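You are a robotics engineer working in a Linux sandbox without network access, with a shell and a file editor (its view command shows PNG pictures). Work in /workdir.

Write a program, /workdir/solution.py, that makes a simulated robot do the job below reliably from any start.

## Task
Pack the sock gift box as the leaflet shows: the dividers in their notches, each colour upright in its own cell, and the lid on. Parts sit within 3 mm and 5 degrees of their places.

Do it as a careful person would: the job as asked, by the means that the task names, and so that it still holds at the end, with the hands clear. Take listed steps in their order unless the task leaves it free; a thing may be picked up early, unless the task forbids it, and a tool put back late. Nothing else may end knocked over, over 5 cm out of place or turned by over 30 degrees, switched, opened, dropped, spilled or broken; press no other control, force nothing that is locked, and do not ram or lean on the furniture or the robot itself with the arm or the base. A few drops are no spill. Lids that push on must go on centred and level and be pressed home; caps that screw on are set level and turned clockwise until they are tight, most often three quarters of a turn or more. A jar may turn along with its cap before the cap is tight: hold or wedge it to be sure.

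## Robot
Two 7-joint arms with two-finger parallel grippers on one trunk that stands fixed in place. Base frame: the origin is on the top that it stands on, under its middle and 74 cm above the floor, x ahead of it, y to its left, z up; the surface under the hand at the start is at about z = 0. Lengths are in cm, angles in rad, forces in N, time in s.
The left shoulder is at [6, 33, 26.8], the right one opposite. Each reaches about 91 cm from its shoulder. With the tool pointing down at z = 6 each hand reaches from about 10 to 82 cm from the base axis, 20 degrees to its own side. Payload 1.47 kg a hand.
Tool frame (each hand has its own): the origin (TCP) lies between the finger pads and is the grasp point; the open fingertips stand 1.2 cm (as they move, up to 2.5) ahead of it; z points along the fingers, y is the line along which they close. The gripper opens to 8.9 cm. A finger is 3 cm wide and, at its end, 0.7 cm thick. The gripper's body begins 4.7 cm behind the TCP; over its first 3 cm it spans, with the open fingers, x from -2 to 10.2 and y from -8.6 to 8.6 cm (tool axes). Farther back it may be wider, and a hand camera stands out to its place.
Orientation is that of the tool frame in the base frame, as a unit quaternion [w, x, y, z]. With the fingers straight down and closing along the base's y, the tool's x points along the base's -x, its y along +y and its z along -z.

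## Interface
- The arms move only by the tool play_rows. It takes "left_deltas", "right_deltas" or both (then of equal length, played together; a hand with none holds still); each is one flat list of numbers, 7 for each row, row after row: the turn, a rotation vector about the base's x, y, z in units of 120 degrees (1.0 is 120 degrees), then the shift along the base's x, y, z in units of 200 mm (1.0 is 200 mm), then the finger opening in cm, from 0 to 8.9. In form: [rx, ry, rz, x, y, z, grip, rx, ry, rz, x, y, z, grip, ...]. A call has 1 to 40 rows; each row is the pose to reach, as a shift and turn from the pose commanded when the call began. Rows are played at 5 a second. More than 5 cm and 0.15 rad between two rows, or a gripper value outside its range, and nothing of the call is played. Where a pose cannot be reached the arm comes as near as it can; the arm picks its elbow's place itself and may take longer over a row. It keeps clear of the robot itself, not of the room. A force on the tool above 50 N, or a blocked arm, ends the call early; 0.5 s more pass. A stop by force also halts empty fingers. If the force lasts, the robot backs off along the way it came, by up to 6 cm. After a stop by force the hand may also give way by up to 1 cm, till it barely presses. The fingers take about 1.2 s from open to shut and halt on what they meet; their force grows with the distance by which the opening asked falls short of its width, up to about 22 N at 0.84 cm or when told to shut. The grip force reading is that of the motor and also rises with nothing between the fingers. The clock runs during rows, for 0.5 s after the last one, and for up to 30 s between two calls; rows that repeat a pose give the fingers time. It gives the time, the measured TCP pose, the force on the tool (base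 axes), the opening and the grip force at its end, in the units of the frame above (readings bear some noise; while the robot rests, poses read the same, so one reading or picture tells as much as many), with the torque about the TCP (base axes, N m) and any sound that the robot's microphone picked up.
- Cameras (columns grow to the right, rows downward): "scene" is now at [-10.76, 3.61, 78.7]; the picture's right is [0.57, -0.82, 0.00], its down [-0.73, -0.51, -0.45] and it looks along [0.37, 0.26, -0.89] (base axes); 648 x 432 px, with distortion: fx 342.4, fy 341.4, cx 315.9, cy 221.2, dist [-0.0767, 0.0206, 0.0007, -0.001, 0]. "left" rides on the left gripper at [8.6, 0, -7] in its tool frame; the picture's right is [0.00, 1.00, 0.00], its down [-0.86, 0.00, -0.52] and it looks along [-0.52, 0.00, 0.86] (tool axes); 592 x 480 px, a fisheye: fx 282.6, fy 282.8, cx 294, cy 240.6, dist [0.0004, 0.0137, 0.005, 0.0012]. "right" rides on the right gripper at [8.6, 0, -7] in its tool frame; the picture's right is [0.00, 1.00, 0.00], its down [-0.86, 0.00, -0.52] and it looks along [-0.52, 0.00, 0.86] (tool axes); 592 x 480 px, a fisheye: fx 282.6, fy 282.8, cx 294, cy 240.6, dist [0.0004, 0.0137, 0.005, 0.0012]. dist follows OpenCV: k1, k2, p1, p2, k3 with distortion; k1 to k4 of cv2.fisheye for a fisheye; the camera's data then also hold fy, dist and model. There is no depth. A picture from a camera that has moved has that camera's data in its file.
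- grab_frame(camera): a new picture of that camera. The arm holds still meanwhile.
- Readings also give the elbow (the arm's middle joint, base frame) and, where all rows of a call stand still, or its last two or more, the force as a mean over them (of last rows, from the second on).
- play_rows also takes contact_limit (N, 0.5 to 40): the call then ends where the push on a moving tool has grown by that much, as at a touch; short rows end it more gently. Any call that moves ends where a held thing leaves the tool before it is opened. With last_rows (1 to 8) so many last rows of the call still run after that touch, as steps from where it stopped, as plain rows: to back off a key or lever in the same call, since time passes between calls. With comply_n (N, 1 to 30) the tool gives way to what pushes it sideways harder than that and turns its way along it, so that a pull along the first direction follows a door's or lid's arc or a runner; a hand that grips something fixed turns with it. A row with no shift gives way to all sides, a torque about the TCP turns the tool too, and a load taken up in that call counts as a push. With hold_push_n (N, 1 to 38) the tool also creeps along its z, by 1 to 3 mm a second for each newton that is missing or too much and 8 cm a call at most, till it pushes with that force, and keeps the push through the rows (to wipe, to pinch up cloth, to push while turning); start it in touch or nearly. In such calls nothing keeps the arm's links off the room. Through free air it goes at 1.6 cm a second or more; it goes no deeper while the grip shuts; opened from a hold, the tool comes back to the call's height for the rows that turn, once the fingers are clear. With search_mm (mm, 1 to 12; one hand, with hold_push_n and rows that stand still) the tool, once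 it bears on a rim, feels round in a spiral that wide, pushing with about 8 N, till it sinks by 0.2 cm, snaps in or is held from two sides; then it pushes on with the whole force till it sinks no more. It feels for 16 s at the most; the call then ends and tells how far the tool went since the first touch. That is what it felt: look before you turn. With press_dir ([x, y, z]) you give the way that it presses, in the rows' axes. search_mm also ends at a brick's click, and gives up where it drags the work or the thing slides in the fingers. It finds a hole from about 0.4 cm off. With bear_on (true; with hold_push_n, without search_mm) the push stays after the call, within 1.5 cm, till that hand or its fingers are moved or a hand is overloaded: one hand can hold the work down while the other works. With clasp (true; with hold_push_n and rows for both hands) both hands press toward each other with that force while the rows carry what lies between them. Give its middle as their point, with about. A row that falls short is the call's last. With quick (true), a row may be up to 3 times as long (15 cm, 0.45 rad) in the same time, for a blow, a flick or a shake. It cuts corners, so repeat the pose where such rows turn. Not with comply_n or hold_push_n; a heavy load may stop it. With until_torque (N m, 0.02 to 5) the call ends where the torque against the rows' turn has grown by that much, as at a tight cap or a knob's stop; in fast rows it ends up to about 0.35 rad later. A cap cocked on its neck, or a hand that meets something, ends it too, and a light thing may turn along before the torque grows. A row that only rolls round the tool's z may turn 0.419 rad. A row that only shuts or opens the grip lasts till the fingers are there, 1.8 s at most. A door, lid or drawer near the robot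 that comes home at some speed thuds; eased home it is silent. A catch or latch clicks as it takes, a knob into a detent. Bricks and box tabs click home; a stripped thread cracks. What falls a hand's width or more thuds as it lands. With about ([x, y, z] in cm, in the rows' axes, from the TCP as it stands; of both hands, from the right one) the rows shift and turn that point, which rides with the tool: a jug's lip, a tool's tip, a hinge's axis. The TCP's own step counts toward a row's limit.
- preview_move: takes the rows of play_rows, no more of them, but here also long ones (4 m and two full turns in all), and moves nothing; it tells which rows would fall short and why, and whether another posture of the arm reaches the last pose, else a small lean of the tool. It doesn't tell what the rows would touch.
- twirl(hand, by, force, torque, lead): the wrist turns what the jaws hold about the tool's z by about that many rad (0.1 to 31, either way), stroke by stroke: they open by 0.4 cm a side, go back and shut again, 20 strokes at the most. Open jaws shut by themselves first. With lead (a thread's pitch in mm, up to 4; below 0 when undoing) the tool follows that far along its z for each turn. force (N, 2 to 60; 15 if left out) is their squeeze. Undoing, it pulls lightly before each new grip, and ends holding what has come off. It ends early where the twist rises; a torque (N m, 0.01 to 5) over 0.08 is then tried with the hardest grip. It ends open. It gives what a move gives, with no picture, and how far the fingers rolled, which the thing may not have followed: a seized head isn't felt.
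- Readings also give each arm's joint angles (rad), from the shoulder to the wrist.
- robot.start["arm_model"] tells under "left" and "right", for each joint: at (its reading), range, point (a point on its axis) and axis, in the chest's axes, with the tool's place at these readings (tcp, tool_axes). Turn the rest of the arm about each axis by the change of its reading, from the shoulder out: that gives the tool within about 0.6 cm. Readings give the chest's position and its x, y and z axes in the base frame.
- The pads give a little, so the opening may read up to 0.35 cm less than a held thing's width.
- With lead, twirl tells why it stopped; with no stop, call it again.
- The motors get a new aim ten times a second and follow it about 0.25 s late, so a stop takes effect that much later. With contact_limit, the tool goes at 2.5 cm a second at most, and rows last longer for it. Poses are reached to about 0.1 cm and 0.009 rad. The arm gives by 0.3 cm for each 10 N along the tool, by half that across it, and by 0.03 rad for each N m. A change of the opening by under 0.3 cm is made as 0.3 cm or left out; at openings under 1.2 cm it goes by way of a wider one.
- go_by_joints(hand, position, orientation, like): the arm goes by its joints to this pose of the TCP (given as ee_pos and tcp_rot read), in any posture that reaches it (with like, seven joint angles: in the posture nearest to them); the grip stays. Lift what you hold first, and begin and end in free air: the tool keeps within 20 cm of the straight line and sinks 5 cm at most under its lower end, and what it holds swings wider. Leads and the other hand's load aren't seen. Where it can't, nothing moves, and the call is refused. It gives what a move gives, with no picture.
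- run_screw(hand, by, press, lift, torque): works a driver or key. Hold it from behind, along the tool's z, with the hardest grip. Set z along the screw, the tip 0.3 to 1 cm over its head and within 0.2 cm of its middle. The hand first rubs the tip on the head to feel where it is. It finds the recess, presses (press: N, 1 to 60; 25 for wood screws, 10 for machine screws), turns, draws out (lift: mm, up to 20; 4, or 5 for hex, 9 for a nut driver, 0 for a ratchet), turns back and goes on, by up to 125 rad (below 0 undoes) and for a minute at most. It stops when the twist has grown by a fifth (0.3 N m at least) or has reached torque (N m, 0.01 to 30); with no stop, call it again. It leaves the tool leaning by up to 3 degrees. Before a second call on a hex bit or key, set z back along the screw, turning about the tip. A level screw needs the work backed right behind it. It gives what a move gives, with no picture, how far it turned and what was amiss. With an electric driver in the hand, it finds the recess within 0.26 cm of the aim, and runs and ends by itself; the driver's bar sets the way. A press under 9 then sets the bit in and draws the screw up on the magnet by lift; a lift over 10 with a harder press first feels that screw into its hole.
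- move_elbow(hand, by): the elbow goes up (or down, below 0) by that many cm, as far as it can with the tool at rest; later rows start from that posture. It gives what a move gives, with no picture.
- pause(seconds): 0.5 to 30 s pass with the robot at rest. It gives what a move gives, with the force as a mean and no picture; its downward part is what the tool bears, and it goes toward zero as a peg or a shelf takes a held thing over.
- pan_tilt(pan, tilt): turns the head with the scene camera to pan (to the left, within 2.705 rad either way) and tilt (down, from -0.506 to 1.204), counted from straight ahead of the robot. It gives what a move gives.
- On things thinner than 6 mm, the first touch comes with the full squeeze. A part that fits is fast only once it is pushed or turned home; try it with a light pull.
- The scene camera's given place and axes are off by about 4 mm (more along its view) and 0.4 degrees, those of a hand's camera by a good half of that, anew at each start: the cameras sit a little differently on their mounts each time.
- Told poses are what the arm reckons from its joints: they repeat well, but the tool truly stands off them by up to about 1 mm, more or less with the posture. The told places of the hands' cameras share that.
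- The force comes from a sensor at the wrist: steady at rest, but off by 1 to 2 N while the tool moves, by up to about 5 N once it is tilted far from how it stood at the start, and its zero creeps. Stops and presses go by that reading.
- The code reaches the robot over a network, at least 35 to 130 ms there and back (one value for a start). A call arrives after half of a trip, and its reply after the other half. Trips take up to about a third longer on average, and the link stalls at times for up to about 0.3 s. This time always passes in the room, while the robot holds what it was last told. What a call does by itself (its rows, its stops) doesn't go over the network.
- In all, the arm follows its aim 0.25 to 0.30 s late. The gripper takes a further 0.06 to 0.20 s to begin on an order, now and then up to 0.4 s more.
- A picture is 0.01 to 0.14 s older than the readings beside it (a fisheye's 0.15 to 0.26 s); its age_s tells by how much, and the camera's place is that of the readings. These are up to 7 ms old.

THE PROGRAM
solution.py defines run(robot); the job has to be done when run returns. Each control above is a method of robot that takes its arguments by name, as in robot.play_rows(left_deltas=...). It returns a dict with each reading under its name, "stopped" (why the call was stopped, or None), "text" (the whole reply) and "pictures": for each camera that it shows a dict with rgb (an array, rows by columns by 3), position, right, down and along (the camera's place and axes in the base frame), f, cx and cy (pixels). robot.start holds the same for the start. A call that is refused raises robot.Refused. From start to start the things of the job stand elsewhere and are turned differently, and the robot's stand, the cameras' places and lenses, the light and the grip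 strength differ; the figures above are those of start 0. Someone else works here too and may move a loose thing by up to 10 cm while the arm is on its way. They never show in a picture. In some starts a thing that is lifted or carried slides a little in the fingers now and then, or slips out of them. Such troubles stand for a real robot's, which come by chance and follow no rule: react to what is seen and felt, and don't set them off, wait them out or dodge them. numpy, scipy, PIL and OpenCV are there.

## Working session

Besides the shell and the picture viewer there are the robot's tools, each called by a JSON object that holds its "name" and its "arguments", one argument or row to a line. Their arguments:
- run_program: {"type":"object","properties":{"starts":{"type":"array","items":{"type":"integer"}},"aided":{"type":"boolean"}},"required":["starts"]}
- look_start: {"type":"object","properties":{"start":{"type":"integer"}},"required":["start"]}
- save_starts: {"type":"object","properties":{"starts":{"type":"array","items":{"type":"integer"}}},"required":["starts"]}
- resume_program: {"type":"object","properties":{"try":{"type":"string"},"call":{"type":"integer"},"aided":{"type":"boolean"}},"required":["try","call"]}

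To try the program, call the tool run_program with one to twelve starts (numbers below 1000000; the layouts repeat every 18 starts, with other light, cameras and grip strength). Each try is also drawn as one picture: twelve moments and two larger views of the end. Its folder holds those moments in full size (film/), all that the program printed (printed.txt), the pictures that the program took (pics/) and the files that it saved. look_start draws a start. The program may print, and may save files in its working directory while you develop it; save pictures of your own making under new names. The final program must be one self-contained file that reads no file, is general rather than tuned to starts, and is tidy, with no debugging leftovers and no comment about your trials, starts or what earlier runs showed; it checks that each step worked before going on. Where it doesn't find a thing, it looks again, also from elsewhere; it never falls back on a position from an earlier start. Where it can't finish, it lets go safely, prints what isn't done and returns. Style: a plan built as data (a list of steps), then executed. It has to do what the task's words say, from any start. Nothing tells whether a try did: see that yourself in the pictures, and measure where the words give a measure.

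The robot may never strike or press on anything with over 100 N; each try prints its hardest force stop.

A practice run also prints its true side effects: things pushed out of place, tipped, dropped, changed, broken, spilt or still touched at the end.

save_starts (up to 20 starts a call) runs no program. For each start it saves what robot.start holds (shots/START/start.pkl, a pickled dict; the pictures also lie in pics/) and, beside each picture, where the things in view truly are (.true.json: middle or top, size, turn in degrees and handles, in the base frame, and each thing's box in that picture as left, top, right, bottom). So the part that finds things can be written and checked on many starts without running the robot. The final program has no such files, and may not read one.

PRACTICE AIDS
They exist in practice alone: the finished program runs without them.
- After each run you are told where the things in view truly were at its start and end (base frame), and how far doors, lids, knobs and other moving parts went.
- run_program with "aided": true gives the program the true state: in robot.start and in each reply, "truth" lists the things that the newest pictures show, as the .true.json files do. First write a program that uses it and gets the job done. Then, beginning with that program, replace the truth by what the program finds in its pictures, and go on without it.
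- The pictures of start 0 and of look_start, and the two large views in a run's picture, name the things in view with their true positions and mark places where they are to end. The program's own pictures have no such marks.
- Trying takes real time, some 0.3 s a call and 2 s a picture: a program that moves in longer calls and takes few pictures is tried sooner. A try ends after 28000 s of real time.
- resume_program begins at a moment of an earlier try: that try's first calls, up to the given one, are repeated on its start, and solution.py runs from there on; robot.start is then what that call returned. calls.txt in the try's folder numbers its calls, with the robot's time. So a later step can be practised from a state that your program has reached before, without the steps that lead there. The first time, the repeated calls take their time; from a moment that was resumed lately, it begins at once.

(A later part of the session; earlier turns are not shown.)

```bash
cd /workdir && cat src/e_pack.py | head -n 420
```

```text
# ------------------------------------------------------------------- packing

LOOKOUTS = [tool_down(24, 54, 21), tool_down(24, 56, 21, np.pi / 2), tool_down(34, 50, 21), tool_down(30, 25, 21)]
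SITES = [np.array([28, y, 0]) for y in (30, 52, 5, -20)]    # from over these, the hands see the whole work area
# How the hands stand to pass a part: the right one level, the left one over its fingertips with the camera turned away.
EXCHANGE = {"right": tool_down(29.5, 19.5, 23.5, -2, -np.pi / 2), "left": tool_down(29.5, 19.5, 23.5, -2)}


class Way:
    """How a part is to be moved: by which arm, with which grip, and where to (`spot`, or else its seat), turned how.

    `finish` is what is done with it once it is lifted. From then on, `source` is the tool's pose at that moment, `held` the part's pose in the tool's frame
    at that moment, and `seen` that pose as it was last seen."""

    def __init__(self, cost, arm, grip, turn, spot, finish):
        self.cost, self.arm, self.grip, self.turn, self.spot, self.finish = cost, arm, grip, turn, spot, finish
        self.source, self.held, self.seen, self.troubles = None, None, None, 0

    def begin(self, source, held):
        self.source, self.held, self.seen = source, held, held
        return self


class Packer:
    def __init__(self, robot, parts):
        self.robot, self.parts, self.box, self.eye, self.way = robot, parts, Box(), Eye(), None
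        # The left arm works with its wrist turned over, which lets it reach close in.
        self.left = Arm(robot, "left", (13, 49), np.radians(-25), (30, np.radians(80), 22), [0.2, -0.4, -1.3, 2.15, 2.7, -1.15, 0.1])
        self.right = Arm(robot, "right", (24, 69), -np.pi, (32, np.radians(-15), 28), [-0.26, -0.3, 0, 2.2, 0, 1.3, 0])
        self.arms = self.left, self.right
        self.backdrop, self.rack = np.full(GROUND.shape[:2], np.inf), []
        self.fixtures = [(flat(*arm.base), (0, 0, 6, 40)) for arm in self.arms] + [(flat(0, 0), (0, 0, 4, 80))]

    # Getting ready

    def get_ready(self):
        """Brings both arms into their working postures, clear of the scene camera's sight."""
        for arm in self.arms:
            arm.rise(33)
        self.right.take_posture(self.right.rest, self.right.rest_joints)
        self.left.take_posture(tool_down(12, 68, 33), [-1.4, -0.3, 0, 2.2, 0, 1.3, 1.7])
        self.left.take_posture(self.left.rest, self.left.rest_joints)
        for arm in self.arms:
            arm.rest_joints = arm.joints
        self.robot.pan_tilt(pan=0.4, tilt=1.1)

    def find_box(self):
        self.survey()
        for lookout in reversed(LOOKOUTS):
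            if self.box.pose is not None:
                return
            self.left.travel(lookout)
            self.box.pose = self.box.find(self.left.look())
        raise Trouble("the box was not found")

    def calibrate(self, arm):
        """Looks at the box from four sides, and finds the seat of the camera that makes the pictures agree."""
        self.make_way(arm)
        views = []
        for height, twist in (22, 0), (13, -1.4), (13, 0), (13, 1.4):
            arm.travel(arm.above(self.box.pose[:3, 3], height, twist), 13)
            views.append(arm.look())
            self.see_box(views[-1])
        rims = [Evidence(view, view.rgb[..., 1],
                         lambda x, view=view: (place(level_change(self.box.pose, x), RIM_OUTLINE), view.camera(x[3:])))
                for view in views]
        for shift in lattice((0, 0.5, -0.5), (0, 0.5, -0.5)):
            x = fit(rims, [1, 1, 0.1, 0.3, 0.3, 0.3, 0.005, 0.005, 0.005], (13, 9, 6, 4, 2, 2), [0, 0, 0, *shift, 0, 0, 0, 0])
            note("calibrated", arm.name, x * 10, [(int(e.hits(x).sum()), int(e.inside.sum())) for e in rims])
            if all(rim.hits(x).sum() > 0.7 * rim.inside.sum() for rim in rims):
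                arm.eye.mount, self.box.pose = x[3:], level_change(self.box.pose, x)
                note.eyes(self)
                return
        raise Trouble(f"the {arm.name} camera's pictures of the box do not agree")

    def calibrate_head(self):
        """Finds the seat of the scene camera that shows the box where the hands have measured it, if it shows the box at all."""
        view = self.look_from_head()
        seen = self.box.see(view)
        if seen is None or apart(seen, self.box.pose)[0] > 3:
            return
        rim = Evidence(view, view.rgb[..., 1], lambda x: (place(self.box.pose, RIM_OUTLINE), view.camera(x)))
        shift = (self.box.pose - seen)[:3, 3] @ view.told[:3, :3]
        self.eye.mount = fit([rim], [0.5, 0.5, 0.5, 0.007, 0.007, 0.007], (4, 3, 2, 2), [*shift, 0, 0, 0])
        note("calibrated head", shift, self.eye.mount, rim.hits(self.eye.mount).mean())
        note.eyes(self)

    def make_way(self, working=None):
        for arm in self.arms:
            if arm is not working:
                arm.go_to_rest()

    # Looking

    def loose(self):
        return [part for part in self.parts if part not in self.box.contents]

    def standing(self, but=None):
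        """The solids of the loose parts whose poses are known."""
        return [(part.pose, part.shape) for part in self.loose() if part is not but and part.pose is not None]

    def others(self, part):
        """The solids of all else that is known, the box apart."""
        return self.fixtures + self.standing(part) + [(self.box.pose @ other.seat, other.shape) for other in self.box.contents]

    def find_standing(self, part, view):
        """The part's pose if it stands as it should outside the box, or None."""
        alike = [(other.pose, other.shape) for other in self.loose()
                 if other is not part and other.pose is not None and not isinstance(other, Roll)]
        return part.find(view, (clearance(GROUND + 2 * Z, self.fixtures + [self.box.solid()] + alike) > 1) & (self.backdrop > 0))

    def see_box(self, view, covers=()):
        found = self.box.see(view, covers)
        if found is None:
            self.survey()
            raise Trouble("the box is not in sight")
        if apart(found, self.box.pose)[0] > 1.5: note("BOX MOVED", self.box.pose[:2, 3], found[:2, 3])
        self.box.pose = found

    def look_from_head(self):
        self.make_way()
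        return View(self.robot.grab_frame(camera="scene")["pictures"]["scene"], self.eye)

    def survey(self):
        """Notes roughly where the box, the lid and the loose rolls are now."""
        view = self.look_from_head()
        box = self.box.see(view)
        if box is not None and (self.box.pose is None or apart(box, self.box.pose)[0] > 1.5):
            if self.box.pose is not None: note("BOX MOVED (scene)", self.box.pose[:2, 3], box[:2, 3])
            self.box.pose = box
        for part in reversed(self.loose()) if self.box.pose is not None else ():
            unsuited = isinstance(part, Divider) or part.pose is not None and (part.fallen(part.pose) or self.box.holds(part.pose))
            found = None if unsuited else self.find_standing(part, view)
            if found is not None and (part.pose is None or apart(found, part.pose)[0] > 2):
                if part.pose is not None: note("MOVED (scene)", part.name, part.pose[:2, 3], found[:2, 3])
                part.pose = found
        return view

    def map_backdrop(self):
        """Notes how far each place is from the big things that stand beyond the work, such as the leaflet and cartons."""
        view = self.survey()
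        tone = view.at(cv2.GaussianBlur(view.tone, (0, 0), 1.5), GROUND)
        covered = ((np.abs(tone[..., :2]).max(-1) > 0.07) | (tone[..., 2] > 0.2)) & (GROUND[..., 0] > 42)
        covered &= in_sight(view, GROUND.reshape(-1, 3), self.standing()).reshape(covered.shape)
        covered = cv2.morphologyEx(np.uint8(covered), cv2.MORPH_OPEN, np.ones((5, 9)))
        self.backdrop = cv2.distanceTransform(1 - covered, cv2.DIST_L2, 3) - cv2.distanceTransform(covered, cv2.DIST_L2, 3)
        note.backdrop(self)

    def look_over(self, part, view):
        """Looks for the part where it should stand. Dividers look alike, so all loose ones are told apart afresh."""
        kin = [other for other in self.loose() if isinstance(part, Divider) and isinstance(other, Divider) and other is not part]
        for other in kin:
            other.pose = None if other.pose is None else other.refine(view, other.pose, 0.55)
        for other in sorted(kin + [part], key=lambda other: -other.shape[0]):
            if other.pose is None:
                other.pose = self.find_standing(other, view)
                if isinstance(other, Divider) and other.pose is not None and clearance(other.pose[None, :3, 3], self.rack)[0] > 0:
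                    self.rack.append((raised(other.pose, -other.pose[2, 3]), SLOT_SHAPE))

    def face(self, site, heading, height=21):
        """A picture of a site, taken in about that heading by whichever hand gets there easily, or None."""
        options = [(self.cost(arm, tool, 0, self.fixtures) + back / 5 + abs(turn) + 0.5 * arm.rests(), arm, tool)
                   for arm in self.arms for turn in (0, 0.5, -0.5) for back in (0, 7, 14)
                   for tool in [flat(*site[:2], 0, heading + turn) @ tool_down(-back, 0, height)]]
        for cost, arm, tool in sorted(options, key=lambda option: option[0]):
            if cost < 6:
                self.make_way(arm)
                if arm.reaches(0, *arm.over(tool, height)):
                    arm.move(*arm.over(tool, height))
                    return arm.look()
        return None

    def seek(self, part, site):
        """Looks round a site for the part, however it may lie. Unless it is seen to stand as it should,
        a second round follows, about where it seems to be."""
        views, guesses = [], [self.box.pose @ other.seat for other in self.loose() if other.shape == part.shape]
        others = self.others(part) + self.box.walls()
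        for headings in (0, -2.1, 2.1), (1, 3.1, -1):
            fresh = [view for view in (self.face(site, heading) for heading in headings) if view]
            views += fresh
            if not isinstance(part, Divider):
                guesses = [T for T in (self.find_standing(part, view) for view in fresh) if T is not None] + guesses
                found = part.confirmed(views, guesses)
                if found is not None and clearance(place(found, [3 * Z]), others)[0] > part.shape[2] - 0.2:
                    part.pose = found
                    note.seek(self, part, views, site)
                    return
            found = part.seek(views, site, self.backdrop > 2, others) if len(views) > 1 else None
            if found is not None:
                part.pose, site = found, found[:3, 3]
            note.seek(self, part, views, site)

    def locate(self, part):
        """Finds the part: where it was lost, else where such parts stand, else anywhere."""
        if isinstance(part, Divider) and part.pose is not None and lies(part.pose):
            part.lose(part.pose)
        if part.pose is None and part.near is not None:
            self.seek(part, part.near)
        elif part.pose is not None and not isinstance(part, Divider):
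            self.survey()
        if part.pose is None and not isinstance(part, Divider):
            self.survey()
        for lookout in LOOKOUTS:
            if part.pose is None:
                self.make_way(self.left)
                self.left.travel(lookout)
                self.look_over(part, self.left.look())
        for site in SITES:
            if part.pose is None:
                self.seek(part, site)
        part.near = None
        if part.pose is None:
            raise Trouble(f"the {part.name} was not found")

    def prefer_standing(self, part):
        """If a divider has fallen against a like one that still stands, that one goes first."""
        if isinstance(part, Divider) and lies(part.pose):
            fallen, core = part.pose, place(backed(part.pose, -part.HEIGHT / 2), part.core)
            for other in self.loose():
                if other.shape == part.shape and other.pose is not None and not lies(other.pose):
                    if clearance(core, [(other.pose, other.shape)]).min() < 4 and core[:, 2].mean() < other.pose[2, 3] + 3:
                        part.pose, other.pose = other.pose, fallen
                        return

    def post_watcher(self, part):
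        """The right hand's camera watches a divider from the side, since the left one sees it only edge on."""
        x, y = (self.box.pose @ part.seat)[:2, 3]
        post = tool_down(x + 7, y - 21.5, 16, np.pi)
        if isinstance(part, Divider) and apart(post, self.right.aim)[0] > 2:
            self.right.opening = 0
            self.right.move(*self.right.over(post, CLEAR))

    def views_of_seat(self, arm, part):
        """Pictures of the part's seat, the first by that arm, all brought to agree on where the box is."""
        views = [arm.look()]
        self.see_box(views[0], part.covers(arm.tool @ self.way.seen if arm.holding else self.box.pose @ part.seat))
        if isinstance(part, Divider):
            self.post_watcher(part)
            views.append(self.right.look())
            box = self.box.refine(views[1], self.box.pose)
            if box is not None:
                views[1].told = self.box.pose @ inverse(box) @ views[1].told
        return views

    def sits(self, part):
        """Whether a part that was let go over its seat sits there."""
        seat = self.box.pose @ part.seat
        if part.near is None or np.linalg.norm(part.near[:2] - seat[:2, 3]) > 5:
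            return False
        arm = min(self.arms, key=lambda arm: apart(arm.aim, seat)[0])
        if np.linalg.norm((arm.aim - seat)[:2, 3]) > 8:
            arm = self.left
            self.make_way(arm)
            arm.travel(arm.above(seat[:3, 3], 16, 0), 19)
        views = self.views_of_seat(arm, part)
        seat = self.box.pose @ part.seat
        found = part.seated(views, seat)
        note.check(part, seat, found)
        return found is not None and apart(found, seat)[0] < part.tolerance and apart(found, seat)[1] < 0.06

    # Choosing a way

    def arms_for(self, part):
        return self.arms if isinstance(part, Roll) else [self.left]

    def solids(self, part):
        """What the hand has to keep clear of while it moves that part."""
        table = flat(0, 0, -10.5), (200, 200, 0, 10)
        return self.others(part) + self.rack + [table] + ([self.box.solid()] if isinstance(part, Roll) else self.box.walls())

    def cost(self, arm, tool, opening, solids):
        """How awkward and tight a pose is. One that has failed is not tried again, and those like it come later."""
        strain = arm.strain(tool)
        if strain == np.inf:
            return strain
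        body, fingers = place(tool, HAND_BODY), place(tool, np.vstack(finger_pieces(opening)))
        gap, room = clearance(fingers, solids).min(), clearance(body, solids).min()
        if min(gap, room) < 0:
            return np.inf
        room = min(room, clearance(body, self.fixtures).min() - 1.5)
        backdrop = on_map(self.backdrop, np.vstack([body, fingers])).min()
        failures = sum(np.inf if np.allclose(tool, T) else 3 * (apart(tool, T)[0] < 3) for T in arm.failed_poses if turned_alike(tool, T))
        return strain + 3 * max(0, 0.8 - gap) + 0.3 * max(0, 3 - room) + max(0, 4 - backdrop) ** 2 / 4 + failures

    def goal(self, part, way):
        return (self.box.pose @ part.seat if way.spot is None else way.spot) @ way.turn

    def opening_for(self, part, start):
        if isinstance(part, Divider) and lies(start):
            return part.HEIGHT + 1.2
        return part.release if self.box.holds(start) and (on_head(start) or not part.fallen(start)) else part.opening

    def ways(self, part, arm, grips, start, spot):
        """All ways for that arm from a start to a spot, or else to the seat."""
        solids, goal = self.solids(part), self.box.pose @ part.seat if spot is None else spot

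        def holds(T, grip, opening, entry=()):
            for turn in part.turns:
                tool = T @ turn @ grip
                cost = max(self.cost(arm, each, opening, solids) for each in [tool] + [T @ turn @ step @ grip for step in entry])
                if cost < np.inf:
                    yield cost + 2 * (np.pi - tilt_of(tool)), arm.polar(tool)[3], turn

        for cost, grip in grips:
            picks = holds(start, grip, self.opening_for(part, start))
            puts = holds(goal, grip, part.release, part.entry(grip)[1:3] if spot is None else ())
            for (cost_1, twist_1, turn_1), (cost_2, twist_2, turn_2) in itertools.product(picks, puts):
                yield Way(cost + cost_1 + cost_2 + 0.1 * abs(twist_1 - twist_2), arm, turn_1 @ grip, turn_2 @ turn_1.T,
                          spot, self.put_in if spot is None else self.relay)

    def best_way(self, part, start, spot=None, grips=None):
        """The easiest way that the robot itself reckons it can go, or None. Ways like one that it cannot go come later."""
        ways = []
        for arm in self.arms_for(part):
            upright = part.grips if spot is None else part.relay_grips
            lying = part.lying_grips if arm is self.left else ()
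            ways += self.ways(part, arm, grips or (lying if lies(start) else upright), start, spot)
        for _ in range(30):
            if not ways:
                break
            best = min(ways, key=lambda way: way.cost)
            arm, goal = best.arm, self.goal(part, best)
            pick, put = start @ best.grip, goal @ best.grip
            entry = [goal @ T @ best.grip for T in part.entry(best.grip)] if spot is None else []
            approach = *arm.over(backed(pick, 2.5), CLEAR), pick
            takes = arm.reaches(self.opening_for(part, start), *approach)
            if takes and arm.reaches(part.width, *approach, raised(pick, 8), raised(put, 8), *entry, put):
                note(part.name, arm.name, "cost %.1f" % best.cost, "relay" if spot is not None else "", "after %d" % _ if _ else "")
                return best
            if not takes:
                arm.failed_poses.append(pick)
            for way in [way for way in ways if way.arm is arm]:
                this, failed = (way.turn @ way.grip, best.turn @ best.grip) if takes else (way.grip, best.grip)
                way.cost += 3 * turned_alike(this, failed)
                if np.abs(this - failed).max() < 1e-6:
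                    ways.remove(way)
        return None

    def free_spots(self, part):
        """Places on the table with room for a roll, the roomiest and nearest to the box first."""
        places = level_grid(1, 1, (27, 18), (16, 34)).reshape(-1, 3)
        room = clearance(places, self.others(part) + self.rack + [self.box.solid()])
        merit = np.minimum(room, 6) - 0.05 * np.linalg.norm(places - (self.box.pose @ flat(20, 0))[:3, 3], axis=1)
        for _ in range(10):
            best = np.where(room > 4, merit, -np.inf).argmax()
            if room[best] > 4:
                yield flat(*places[best, :2])
            room[np.linalg.norm(places - places[best], axis=1) < 5] = 0

    def room_round(self, part, points):
        """How much room a fallen part would have with its core at these points."""
        backdrop = on_map(self.backdrop, points.reshape(-1, 3)).reshape(points.shape[:-1])
        return np.minimum(clearance(points, self.others(part) + self.rack + self.box.walls()), backdrop) - part.shape[2]

    def free_ground(self, part):
        """A fallen divider's pose, shifted to where it has room to drop flat on the table within easy reach."""
        core = place(backed(part.pose, -part.HEIGHT / 2), part.core)
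        shifts = level_grid(0, 1, (26, 30), (18, 44)).reshape(-1, 3) - [*core.mean(0)[:2], core[:, 2].min() - 1.2]
        ground = (core + shifts[:, None]) * [1, 1, 0] + Z
        room = np.minimum(self.room_round(part, ground), clearance(ground, [self.box.solid()])).min(1)
        stretch = np.abs(np.linalg.norm(ground.mean(1)[:, :2] - self.left.base, axis=1) - np.mean(self.left.reach))
        return pose(shifts[(np.minimum(room, 6) - 0.15 * stretch).argmax()]) @ part.pose

    def way_from(self, part, start):
        """A way to the seat. Failing that, what has fallen over is lifted to be stood up."""
        way = None if part.fallen(start) else self.best_way(part, start)
        if way is None and part.passed_on(start):
            way = self.best_way(part, start, raised(start, 8))
            if way is not None:
                way.finish = self.stand_up
        return way

    def way_by(self, part, spots, grips, toll):
        """A way to the first of the spots from which the part can go on, or None. Its cost is that of the whole detour."""
        for spot in spots:
            onward = self.way_from(part, spot)
            relay = onward and self.best_way(part, part.pose, spot, grips)
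            if relay:
                relay.cost += onward.cost + toll
                return relay
        return None

    def detours(self, part):
        """A roll is stood on a free spot, or laid there so that the left hand can take it either way round.
        One that stands on its head is set down so far aslant that it lies down. A fallen divider is laid where it has room."""
        if isinstance(part, Roll) and not on_head(part.pose):
            yield self.way_by(part, self.free_spots(part), part.righting_grips if lies(part.pose) else part.relay_grips, 1)
        if isinstance(part, Roll) and part.fallen(part.pose):
            tilt, grips = np.pi / 2, part.aside_grips
            if on_head(part.pose):
                tilt, grips = 2.1, [(cost, part.OVER @ grip) for cost, grip in part.relay_grips]
            spots = (part.lying(spot[:2, 3], self.left.polar(spot)[1] + self.left.twist + np.pi / 2, tilt) for spot in self.free_spots(part))
            yield self.way_by(part, spots, grips, 5)
        if isinstance(part, Divider) and part.passed_on(part.pose):
            yield self.best_way(part, part.pose, self.free_ground(part), [(cost + 2, grip) for cost, grip in part.any_grips(part.pose)])

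    def choose(self, part):
        """The way from where the part is, unless that is awkward and a detour is easier."""
        self.make_way()
        way = self.way_from(part, part.pose)
        ways = [way, *self.detours(part)] if way is None or way.cost > 5 else [way]
        if len(ways) > 1: note("  LAY", [way and (round(float(way.cost), 1), way.finish.__name__) for way in ways])
        return min(filter(None, ways), key=lambda way: way.cost, default=None)

    # Moving a part

    def drag_clear(self, part):
        """Slides a fallen part with the shut fingertips away from what leaves the fingers no room round it.
        Tells whether that could be done."""
        middle, solids = backed(part.pose, -part.shape[3] / 2), self.others(part) + self.rack + self.box.walls()
        shifts = level_grid(0, 1, (0, 0), (12, 12)).reshape(-1, 3)
        swept = place(middle, part.core) + np.linspace(0, 1, 13)[:, None, None, None] * shifts[:, None]
        room = np.minimum(self.room_round(part, swept), 4)
        merit = room[-1].mean(1) - 0.05 * np.linalg.norm(shifts, axis=1) - 9 * (room.min((0, 2)) < min(room[0].min() - 0.1, 0.5))
        shift = pose(shifts[merit.argmax()])
        tips = [tool_down(*middle[:3, 3] + (part.shape[2] + fingertip(0) + 0.3) * Z, yaw_of(middle) + turn) for turn in (0, np.pi)]
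        options = [(max(self.cost(arm, raised(T, 2), 0, solids) for T in (tool, shift @ tool)), arm, tool) for arm in self.arms for tool in tips]
        cost, arm, tool = min(options, key=lambda option: option[0])
```

```bash
cd /workdir && sed -n 420,730p src/e_pack.py
```

```text
        cost, arm, tool = min(options, key=lambda option: option[0])
        note("  DRAG", shift[:2, 3], arm.name, cost)
        if cost == np.inf or np.linalg.norm(shift[:3, 3]) < 1.5:
            return False
        arm.opening = 0
        if not arm.move(*arm.over(raised(tool, CLEAR - tool[2, 3]), CLEAR)):
            self.make_way()
            return False
        part.lose(middle)
        arm.failed_poses.append(tool)
        arm.feel_way(raised(tool, 4))
        arm.failed_poses.pop()
        arm.move(raised(tool, -1), step=0.25, touch=2)
        arm.wipe(shift @ arm.aim, 3)
        part.lose(arm.aim)
        arm.rise(CLEAR)
        return True

    @staticmethod
    def ease_out(part, way, load):
        """Lifts a divider that is part way in the box, where the hand bore `load` (N) before. If the box comes up with it,
        it is wedged aslant: it is set back and let go, and its ends are pressed down in turn with the shut fingertips."""
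        arm, tool = way.arm, way.arm.aim
        arm.move(raised(tool, 3), step=0.5)
        note("  EASE %.1f" % (arm.load - load))
        if arm.load < load + 1:
            return
        arm.move(tool, step=0.3, touch=4)
        part.lose(tool @ way.seen)
        arm.let_go(part.release)
        arm.rise(tool[2, 3] + 5)
        arm.set_opening(0)
        for end in (1, -1, 1):
            point = place(tool @ way.seen, [end * (part.length / 2 - 2.3), 0.35, part.HEIGHT])
            tips = pose(point - place(tool, fingertip(0) * Z)) @ tool
            if arm.move(raised(tips, 2)):
                arm.move(raised(tips, -2.5), step=0.2, touch=6)
            arm.rise(tips[2, 3] + 2)
        raise Trouble(f"the {part.name} was wedged")

    def pick(self, part, way):
        """Takes the part and lifts it."""
        arm, stands = way.arm, part.pose
        part.lose(stands)
        arm.opening = self.opening_for(part, stands)
        lookout = raised(backed(stands @ way.grip, 2.5), 3.5)
        arm.failed_poses.append(stands @ way.grip)
        arm.travel(raised(lookout, max(0, CLEAR - lookout[2, 3])))
        arm.feel_way(lookout)
        arm.failed_poses.pop()
        if not part.fallen(stands) and not part.passed_on(stands):
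            self.post_watcher(part)
            seen = part.refine(arm.look(), stands)
            if seen is None or apart(seen, stands)[0] > 3:
                raise Trouble(f"the {part.name} is not where it was")
            stands = min((seen @ turn for turn in part.turns), key=lambda T: apart(T, stands)[1])
        tool, by_edges = stands @ way.grip, isinstance(part, Divider) and lies(stands)
        arm.failed_poses.append(tool)
        arm.feel_way(raised(backed(tool, 2.5), 2.5), backed(tool, 2.5))
        arm.move(backed(tool, -0.7 * by_edges), step=0.25 if by_edges else 0.5, touch=2 if by_edges else 5)
        if arm.aim[2, 3] > tool[2, 3] + 0.4:
            raise Trouble(f"the fingers met something on the way to the {part.name}")
        if by_edges:
            arm.move(raised(arm.aim, 0.1))
        elif way.finish != self.relay or part.passed_on(stands) and not lies(way.spot):
            seen = part.at_grip(arm.look(), stands)
            if seen is None or apart(seen, stands)[0] > 0.25: note("  at grip", None if seen is None else (inverse(stands) @ seen)[:3, 3])
            if seen is None or apart(seen, stands)[0] > 0.6:
                part.pose = seen if lies(stands) else None
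                raise Trouble(f"the {part.name} is not between the fingers as expected")
            stands = seen
        load = arm.load
        arm.grip(part, part.HEIGHT if by_edges else part.width)
        arm.failed_poses.pop()
        held = inverse(arm.aim) @ stands
        self.way = way.begin(arm.aim, pose((0, -(held @ way.grip)[1, 3], 0)) @ held)
        if isinstance(part, Divider) and not by_edges and self.box.holds(stands):
            self.ease_out(part, way, load)
        arm.move(raised(arm.aim, 1.5), raised(way.source, 7.8), step=1)
        if arm.aim[2, 3] < way.source[2, 3] + 5:
            raise Trouble(f"the {part.name} could not be lifted")

    def hover(self, part, way):
        """Brings the part over its seat, and looks how it sits in the hand and where the box is."""
        arm = way.arm
        for _ in range(4):
            end = self.goal(part, way) @ inverse(way.seen)
            if np.linalg.norm((end - arm.aim)[:2, 3]) > 2:
                arm.travel(raised(end, part.carry), end[2, 3] + part.carry)
            arrived = arm.move(*arm.over(raised(end, part.approach), end[2, 3] + part.approach), step=0.5, touch=5)
            views = self.views_of_seat(arm, part)
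            found = part.in_hand(views, arm.tool @ way.held, arm.tool)
            found = part.in_hand(views, arm.tool @ way.seen, arm.tool) if found is None else found
            if found is None:
                note("  IN HAND: none")
                raise Trouble(f"the {part.name} cannot be made out in the hand")
            note.in_hand(part, arm, found, way.held)
            way.seen = inverse(arm.tool) @ found
            shift, turn = apart(self.goal(part, way) @ inverse(way.seen), end)
            if arrived and shift < 0.5 and turn < 0.03:
                return
        if not arrived:
            raise Trouble(f"the {part.name} met something over its place")

    def lower(self, part, way, nudge):
        """Lowers the part along its entry and pushes it home. Tells whether it got there."""
        arm, poses = way.arm, part.entry(way.grip, way.troubles)
        entry = [self.goal(part, way) @ flat(*nudge) @ T @ inverse(way.seen) for T in poses]
        end = raised(entry[-1], -poses[-1][2, 3])
        if not arm.move(entry[0], step=0.6, touch=5):
            note("  STOPPED early", arm.tool[2, 3] - end[2, 3])
            return False
        for T in entry[1:]:
            if not any(arm.move(T, step=0.18, touch=push) for push in part.pushes):
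                note("  STOPPED in entry", arm.tool[:3, 3] - T[:3, 3], arm.tool[2, 3] - end[2, 3])
                return False
        for push in part.pushes:
            arm.move(raised(end, -0.6), step=0.18, touch=push)
            if arm.tool[2, 3] - end[2, 3] > 0.2: note("  STOPPED %.2f" % (arm.tool[2, 3] - end[2, 3]), nudge, push)
        return arm.tool[2, 3] - end[2, 3] < 0.3

    def draw_box_clear(self, part, arm):
        """Slides the box by a seated divider, if it stands so near an arm's base that hands and lid have little room."""
        shifts = level_grid(0, 0.5, (0, 0), (2.5, 2.5)).reshape(-1, 3)
        outline = place(self.box.pose, lattice(np.linspace(-12.25, 12.25, 11), (-6.45, -3, 0, 3, 6.45), [1])) + shifts[:, None]
        merit = (np.minimum(clearance(outline, self.fixtures).min(1), 4.5) - 0.6 * np.linalg.norm(shifts, axis=1) +
                 3 * np.minimum(clearance(outline, self.standing(part)).min(1), 2))
        shift = pose(shifts[merit.argmax()])
        if shift[:3, 3].any():
            note("  DRAW", shift[:2, 3])
            before = arm.aim
            arm.move(shift @ before, step=0.2, touch=10)
            self.box.pose = flat(*(arm.aim - before)[:2, 3]) @ self.box.pose

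    def put_in(self, part, way):
        """If it stops short, it may just have slid in the fingers, so the second try only looks again; later ones are nudged."""
        for nudge in [(0, 0), (0, 0), *part.nudges]:
            self.hover(part, way)
            load = way.arm.load
            if self.lower(part, way, nudge):
                if isinstance(part, Divider):
                    self.draw_box_clear(part, way.arm)
                part.lose(self.goal(part, way))
                way.arm.let_go(part.release)
                way.arm.rise(way.arm.aim[2, 3] + 7)
                return
            if isinstance(part, Divider):
                self.ease_out(part, way, load)
            way.troubles += 1
        way.arm.failed_poses.append(self.goal(part, way) @ way.grip)
        raise Trouble(f"the {part.name} does not go in")

    @staticmethod
    def set_down(arm, tool):
        """Lowers what the hand holds at that pose of the tool until it bears, and lets it go."""
        arm.travel(raised(tool, 7.8), tool[2, 3] + 7.8)
        if arm.move(raised(tool, 2.5), step=0.6, touch=4):
            arm.move(raised(tool, -1), step=0.2, touch=4)
        arm.let_go(arm.width + 1.5)
        arm.rise(arm.aim[2, 3] + 9)

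    def relay(self, part, way):
        self.set_down(way.arm, self.goal(part, way) @ inverse(way.held))
        part.pose = way.spot
        if isinstance(part, Divider) or part.fallen(way.spot):
            part.lose(way.spot)

    @staticmethod
    def pass_on(part, giver, taker, tool):
        """The taker comes along its fingers to that pose and takes the part over."""
        taker.opening = min(part.width + 3.2, WIDE)
        taker.travel(backed(tool, 6), tool[2, 3])
        taker.feel_way(tool)
        taker.grip(part, part.width)
        giver.let_go(giver.width + 2)
        giver.move(backed(giver.aim, 6), step=1)

    def pass_to_right(self, part, held):
        """The right hand takes the end of a part that the left holds lying, and rolls back until its camera is on top."""
        rolled = lambda angle: EXCHANGE["right"] @ pose(turn=(0, 0, angle))
        options = [(angle, rolled(angle) @ inverse(held @ turn @ part.end_grip)) for angle in np.linspace(-2, 2, 41) for turn in part.turns]
        angle, tool = min(options, key=lambda option: apart(option[1], EXCHANGE["left"])[1] + abs(option[0]) / 10)
        self.left.travel(tool, tool[2, 3])
        self.pass_on(part, self.left, self.right, rolled(angle))
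        self.right.move(*(rolled(angle * share) for share in np.linspace(1, 0, 7)))

    def stand_up(self, part, way):
        """Passes a part that the left hand took lying to the right one, which carries a roll on upright and hands a divider back."""
        taker = self.right if isinstance(part, Roll) else self.left
        self.make_way()
        self.right.take_posture(raised(backed(EXCHANGE["right"], 6), 9), [2.4, 1.1, -1.6, 2.7, -0.2, -1.4, 1.2])
        self.pass_to_right(part, way.held)
        start = self.right.aim @ inverse(part.end_grip)
        spots = self.free_spots(part) if isinstance(part, Roll) else [None]
        grips = [(cost, grip) for cost, grip in part.grips if grip[2, 2] < -0.99]
        ways = [way for spot in spots for way in self.ways(part, taker, grips, start, spot)
                if apart(start @ way.grip, EXCHANGE[taker.name])[1] < 0.14 and way.grip[0, 3] >= 0]
        if not ways:
            raise Trouble(f"no arm can carry the {part.name} on")
        onward = min(ways, key=lambda way: way.cost)
        if taker is self.left:
            self.pass_on(part, self.right, self.left, start @ onward.grip)
        self.way = onward.begin(way.source if onward.spot is None else self.goal(part, onward) @ onward.grip, inverse(onward.grip))
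        self.make_way(taker)

    # The steps

    def pack(self, part, may_wait=False):
        """Moves the part until it is seen to sit in its seat. One that may wait is left for now if it is hemmed in on the table."""
        for tries in range(8):
            if not any(arm.holding for arm in self.arms):
                if self.sits(part):
                    self.box.contents.append(part)
                    return
                self.locate(part)
                self.prefer_standing(part)
                way = self.choose(part)
                cramped = way is None or isinstance(part, Divider) and way.cost > 2.5 and lies(part.pose) and tries < 2
                if cramped and part.passed_on(part.pose) and self.drag_clear(part):
                    continue
                if way is None and may_wait and not self.box.holds(part.pose):
                    note("WAIT", part.name)
                    return
                if way is None:
                    part.lose(part.pose)
                    raise Trouble(f"no arm reaches the {part.name} and its place")
                self.pick(part, way)
            self.way.finish(part, self.way)
        raise Trouble(f"the {part.name} does not sit right")

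    def recheck(self):
        """Looks once more at all rolls before the lid goes on, and packs those that have waited or been disturbed."""
        view = self.face(place(self.box.pose, 2 * Y), yaw_of(self.box.pose) + np.pi / 2, 15)
        if view is None:
            raise Trouble("no hand gets a view of the box")
        self.see_box(view)
        for part in [part for part in self.box.contents if isinstance(part, Roll)]:
            seat = self.box.pose @ part.seat
            found = part.refine(view, seat)
            note.check(part, seat, found)
            if found is None or apart(found, seat)[0] > 0.25:
                note("RECHECK", part.name)
                self.box.contents.remove(part)
                part.lose(seat)
        for part in self.loose():
            if isinstance(part, Roll):
                self.pack(part)

    def back_off(self, for_good=False):
        """Takes the arms to their rest. A part is kept in hand through one trouble; else it is put back."""
        self.robot.pause(seconds=1.5)
        for arm in self.arms:
            arm.move(arm.aim)
            if arm.opening == 0 and arm.width > 0.15:
                part, carrier = arm.holding, self.way is not None and arm is self.way.arm
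                if carrier:
                    self.way.troubles += 1
                if for_good or not part or not carrier or self.way.troubles > 1:
                    self.set_down(arm, self.way.source if carrier else raised(arm.aim, -8))
                    if part:
                        part.lose(arm.aim)
            arm.rise(19)
        self.make_way()

    def attempt(self, action, *arguments):
        """Does one step, several times if need be. Gives None, or what kept it from being done."""
        reason = None
        for _ in range(8):
            try:
                if reason:
                    self.back_off()
                action(*arguments)
                return None
            except (Trouble, self.robot.Refused) as trouble:
                note("TROUBLE", trouble)
                reason = str(trouble)
        return reason


def run(robot):
    dividers = [Divider("long divider", flat(0, 0, FLOOR), 23.5)]
    dividers += [Divider("short divider", flat(x * PITCH, 0, FLOOR, np.pi / 2), 11.9) for x in (1, 0, -1)]
    rolls = [Roll(colour, flat((k % 4 - 1.5) * PITCH, (0.5 - k // 4) * PITCH, FLOOR)) for k, colour in enumerate(COLOURS)]
    lid = Lid("lid", flat(0, 0, SHOULDER))
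    packer = Packer(robot, dividers + rolls + [lid])
    note.packer = packer
    plan = [("bring the arms into their working postures", packer.get_ready),
            ("find the box", packer.find_box),
            ("calibrate the right hand's camera", packer.calibrate, packer.right),
            ("calibrate the left hand's camera", packer.calibrate, packer.left),
            ("calibrate the scene camera", packer.calibrate_head),
            ("map what stands beyond the work", packer.map_backdrop),
            *((f"set a {part.name} into its notches", packer.pack, part) for part in dividers),
            *((f"stand the {part.name} in its cell", packer.pack, part, True) for part in rolls),
            ("see that every roll stands in its cell", packer.recheck),
            ("put the lid on", packer.pack, lid),
            ("take the hands clear", packer.make_way)]
    for number, (_, action, *arguments) in enumerate(plan):
        reason = packer.attempt(action, *arguments)
        if reason:
            note("FAILED", plan[number][0])
            packer.attempt(packer.back_off, True)
            print(f"Stopped: {reason}. Not done: {'; '.join(step[0] for step in plan[number:])}.")
            return
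    print("The box is packed and closed.")
```

```bash
cd /workdir && cat src/d_arm.py && sed -n 1,40p src/a_core.py && cat final.py
```

```text
# ------------------------------------------------------------------ the arms


class Trouble(Exception):
    """Something did not go as planned; the step looks afresh and tries again."""


class Arm:
    """One arm. It moves in polar coordinates round its own base, so that the wrist never has to wind past its stop.

    `reach` is the range of the wrist's distance from the base, `twist` the middle of the range of the hand's
    heading, counted from the direction in which the arm points. It rests at the polar place `rest`, in the posture `rest_joints`."""

    def __init__(self, robot, name, reach, twist, rest, rest_joints):
        self.robot, self.name, self.reach, self.twist = robot, name, reach, twist
        self.base = np.add(robot.start["arm_model"][name]["point"][0], robot.start["chest position"])[:2]
        self.rest = self.from_polar([*rest, twist, 0, 0])
        self.eye = Eye()
        self.tool, self.holding, self.held_width, self.failed_poses = None, None, 0, []
        self.read(robot.start)
        self.aim, self.opening, self.rest_joints = self.tool, WIDE, rest_joints

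    def read(self, reply):
        """Takes in the readings after a move, and checks that what the hand held is still there."""
        w, x, y, z = reply[self.name + "_tcp_rot"]
        before, self.tool = self.tool, pose(reply[self.name + "_ee_pos"], Rotation.from_quat([x, y, z, w]).as_rotvec())
        self.width, self.joints = reply[self.name + "_grip_width"], reply[self.name + "_joint angles"]
        self.load = -reply[self.name + "_contact_force"][2]
        just_lost = self.holding and "left the tool" in (reply["stopped"] or "")
        if just_lost or self.holding and self.width < self.held_width / 2:
            lost, self.holding, self.aim = self.holding, None, self.tool
            lost.lose(self.tool if just_lost else before)
            note("SLIP", lost.name, self.name, self.tool[:3, 3])
            raise Trouble(f"the {lost.name} slipped from the fingers")

    def polar(self, tool):
        """Distance, direction, height, heading from that direction, and lean about two axes."""
        dx, dy = tool[:2, 3] - self.base
        direction = np.arctan2(dy, dx)
        turn = tool @ inverse(tool_down(0, 0, 0))
        heading = np.arctan2(turn[1, 0] - turn[0, 1], turn[0, 0] + turn[1, 1])
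        lean = turn_of(flat(0, 0, 0, -heading) @ turn)[:2]
        return np.array([np.hypot(dx, dy), direction, tool[2, 3], self.twist + wrap(heading - direction - self.twist), *lean])

    def from_polar(self, p):
        x, y = self.base + p[0] * np.array([np.cos(p[1]), np.sin(p[1])])
        return flat(x, y, p[2], p[1] + p[3]) @ pose(turn=(p[4], p[5], 0)) @ tool_down(0, 0, 0)

    def above(self, point, height, twist):
        """The pose over a point, or as near to it as the arm reaches with ease."""
        distance, direction = self.polar(tool_down(*point))[:2]
        distance = np.clip(distance, self.reach[0] + 7, self.reach[1] - 7)
        return self.from_polar([distance, direction, height, self.twist + twist, 0, 0])

    def strain(self, tool):
        """How awkward a pose is for the arm: 0 if easy, infinite if out of reach. Far to its right, the shoulder nears its stop."""
        distance = np.linalg.norm(place(tool, -WRIST * Z)[:2] - self.base)
        spare = min(distance - self.reach[0], self.reach[1] - distance)
        wound = abs(self.polar(tool)[3] - self.twist)
        if spare < 0 or wound > 2.9:
            return np.inf
        return max(0, 1 - spare / 3) + max(0, wound - 2.2) + max(0, self.base[1] - tool[1, 3] - 27) / 2

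    def path(self, targets, step, turn):
        """Poses from the present aim through the targets, at most `step` cm and `turn` rad apart."""
        poses, a = [], self.polar(self.aim)
        for b in map(self.polar, targets):
            d = b - a
            length = np.linalg.norm([d[0], d[1] * max(a[0], b[0]), d[2]])
            angle = np.hypot(d[1] + d[3], np.hypot(d[4], d[5])) + abs(d[1] + d[3]) * np.hypot(d[4], d[5]) / 4
            count = int(np.ceil(max(length / step, angle / turn, 1)))
            poses += [self.from_polar(a + d * k / count) for k in range(1, count + 1)]
            a = b
        return poses

    def rows(self, poses):
        values = [[*turn_of(T @ inverse(self.aim)) / np.radians(120), *(T[:3, 3] - self.aim[:3, 3]) / 20, self.opening]
                  for T in poses]
        return {self.name + "_deltas": np.ravel(values).tolist()}

    def reaches(self, opening, *targets):
        """Whether the robot itself reckons that it can pass through these poses with that opening, which it then keeps in mind."""
        self.opening = opening
        reply = self.robot.preview_move(**self.rows(self.path(targets, 25, 0.9)))
        return "fall short" not in reply["text"]

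    def move(self, *targets, step=3.5, touch=None):
        """Moves through the targets and comes to rest; with `touch` (N) only until it meets something.
        Tells whether it arrived."""
        poses = self.path(targets, step, 0.12)
        poses += poses[-1:] * 2
        while poses:
            count = 40 if all(apart(T, self.aim)[1] < 2.8 for T in poses[:40]) else 23
            batch, poses = poses[:count], poses[count:]
            reply = self.robot.play_rows(**self.rows(batch), **({"contact_limit": touch} if touch else {}))
            self.read(reply)
            if reply["stopped"] or any("out of reach" in key for key in reply):
                row = min(batch, key=lambda T: apart(T, self.tool)[0])
                on_line = touch and apart(row, self.tool)[0] < 0.5
                self.aim = raised(row, self.tool[2, 3] - row[2, 3]) if on_line else self.tool
                return False
            self.aim = batch[-1]
        if len(targets) > 1:
            self.aim = between(self.aim, self.tool, 0.25 if apart(self.aim, self.tool)[0] < 0.22 else 0.8)
        return True

    def over(self, target, height):
        """The way to a pose: up to that height, across, and down."""
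        return [raised(T, max(0, height - T[2, 3])) for T in (self.aim, target)] + [target]

    def travel(self, target, height=CLEAR):
        if not self.move(*self.over(target, height)):
            raise Trouble(f"the {self.name} arm was stopped on its way")

    def feel_way(self, *targets):
        if not self.move(*targets, step=0.5, touch=5):
            raise Trouble(f"the {self.name} hand met something")

    def wipe(self, target, push):
        """Moves to the target while it pushes down with that force (N)."""
        self.read(self.robot.play_rows(**self.rows(self.path([self.aim] * 5 + [target] * 2, 0.5, 0.12)), hold_push_n=push))
        self.aim = self.tool

    def set_opening(self, opening):
        self.opening, self.holding = opening, None
        self.move(self.aim)

    def grip(self, part, width):
        self.set_opening(0)
        found = self.width
        if abs(found - width) > max(0.2, 0.08 * width):
            self.let_go(found + 1.5)
            raise Trouble(f"the grip on the {part.name} was {found} cm wide")
        self.holding, self.held_width = part, found

    def let_go(self, opening):
        """Eases the grip first, since a light thing can follow one finger through the first stroke."""
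        self.set_opening(min(self.width + 0.4, WIDE))
        self.set_opening(min(opening, WIDE))

    def rise(self, height):
        if self.aim[2, 3] < height:
            self.move(raised(self.aim, height - self.aim[2, 3]), step=1.5)

    def take_posture(self, target, joints):
        x, y, z, w = Rotation.from_matrix(target[:3, :3]).as_quat().tolist()
        self.read(self.robot.go_by_joints(hand=self.name, position=target[:3, 3].tolist(), orientation=[w, x, y, z], like=joints))
        self.aim = target if apart(target, self.tool)[0] < 0.3 else self.tool

    def rests(self):
        return apart(self.aim, self.rest)[0] < 1

    def go_to_rest(self):
        """Out of the way, by its joints if the hand is level or cannot go straight. The elbow drifts as the arm works,
        so it also takes its first posture again."""
        if not self.rests() and (tilt_of(self.aim) < 2 or not self.move(*self.over(self.rest, CLEAR))):
            self.rise(33)
        if np.abs(np.subtract(self.joints, self.rest_joints)).max() > 0.3:
            self.take_posture(self.rest, self.rest_joints)

    def look(self):
        picture = self.robot.grab_frame(camera=self.name)["pictures"][self.name]
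        return View(picture, self.eye, [place(self.tool, piece) for piece in finger_pieces(self.width)])
"""Packs the sock gift box as its leaflet shows: the long divider, the three short ones, eight rolls by colour, and the lid.

Every part is found in the pictures and measured again just before it is gripped. Over the box it is measured in the
hand, together with the box, then lowered by touch, and checked in its seat. A step that fails looks afresh and tries
again; a part that has slipped is sought from several sides and stood up from hand to hand.

Lengths are in cm, angles in rad, and poses are 4 x 4 matrices in the base frame."""

import itertools

import cv2
import numpy as np
from scipy.ndimage import uniform_filter
from scipy.signal import detrend
from scipy.spatial.transform import Rotation

# ---------------------------------------------------------------- geometry

X, Y, Z = np.eye(3)


def unit(v):
    return v / np.maximum(np.linalg.norm(v, axis=-1, keepdims=True), 1e-9)


def wrap(angle, period=2 * np.pi):
    return (angle + period / 2) % period - period / 2


def pose(shift=(0, 0, 0), turn=(0, 0, 0)):
    """A 4 x 4 pose from a shift and a rotation vector."""
    T = np.eye(4)
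    T[:3, :3] = cv2.Rodrigues(np.array(turn, float))[0]
    T[:3, 3] = shift
    return T


def flat(x, y, z=0.0, yaw=0.0):
    return pose((x, y, z), (0, 0, yaw))

# builds the final solution.py: sources without the development notes
import re,ast,sys
src=''.join(open(f'src/{n}.py').read() for n in 'a_core b_fit c_parts d_arm e_pack'.split())
out=[l for l in src.split('\n') if not re.match(r'\s*(if .*: )?note[(.]',l)]
text='\n'.join(out); ast.parse(text); assert not re.search(r'\bnote[(.]',text)
open(sys.argv[1] if len(sys.argv)>1 else 'solution.py','w').write(text); print(len(out),'lines; longest',max(map(len,out)))
```

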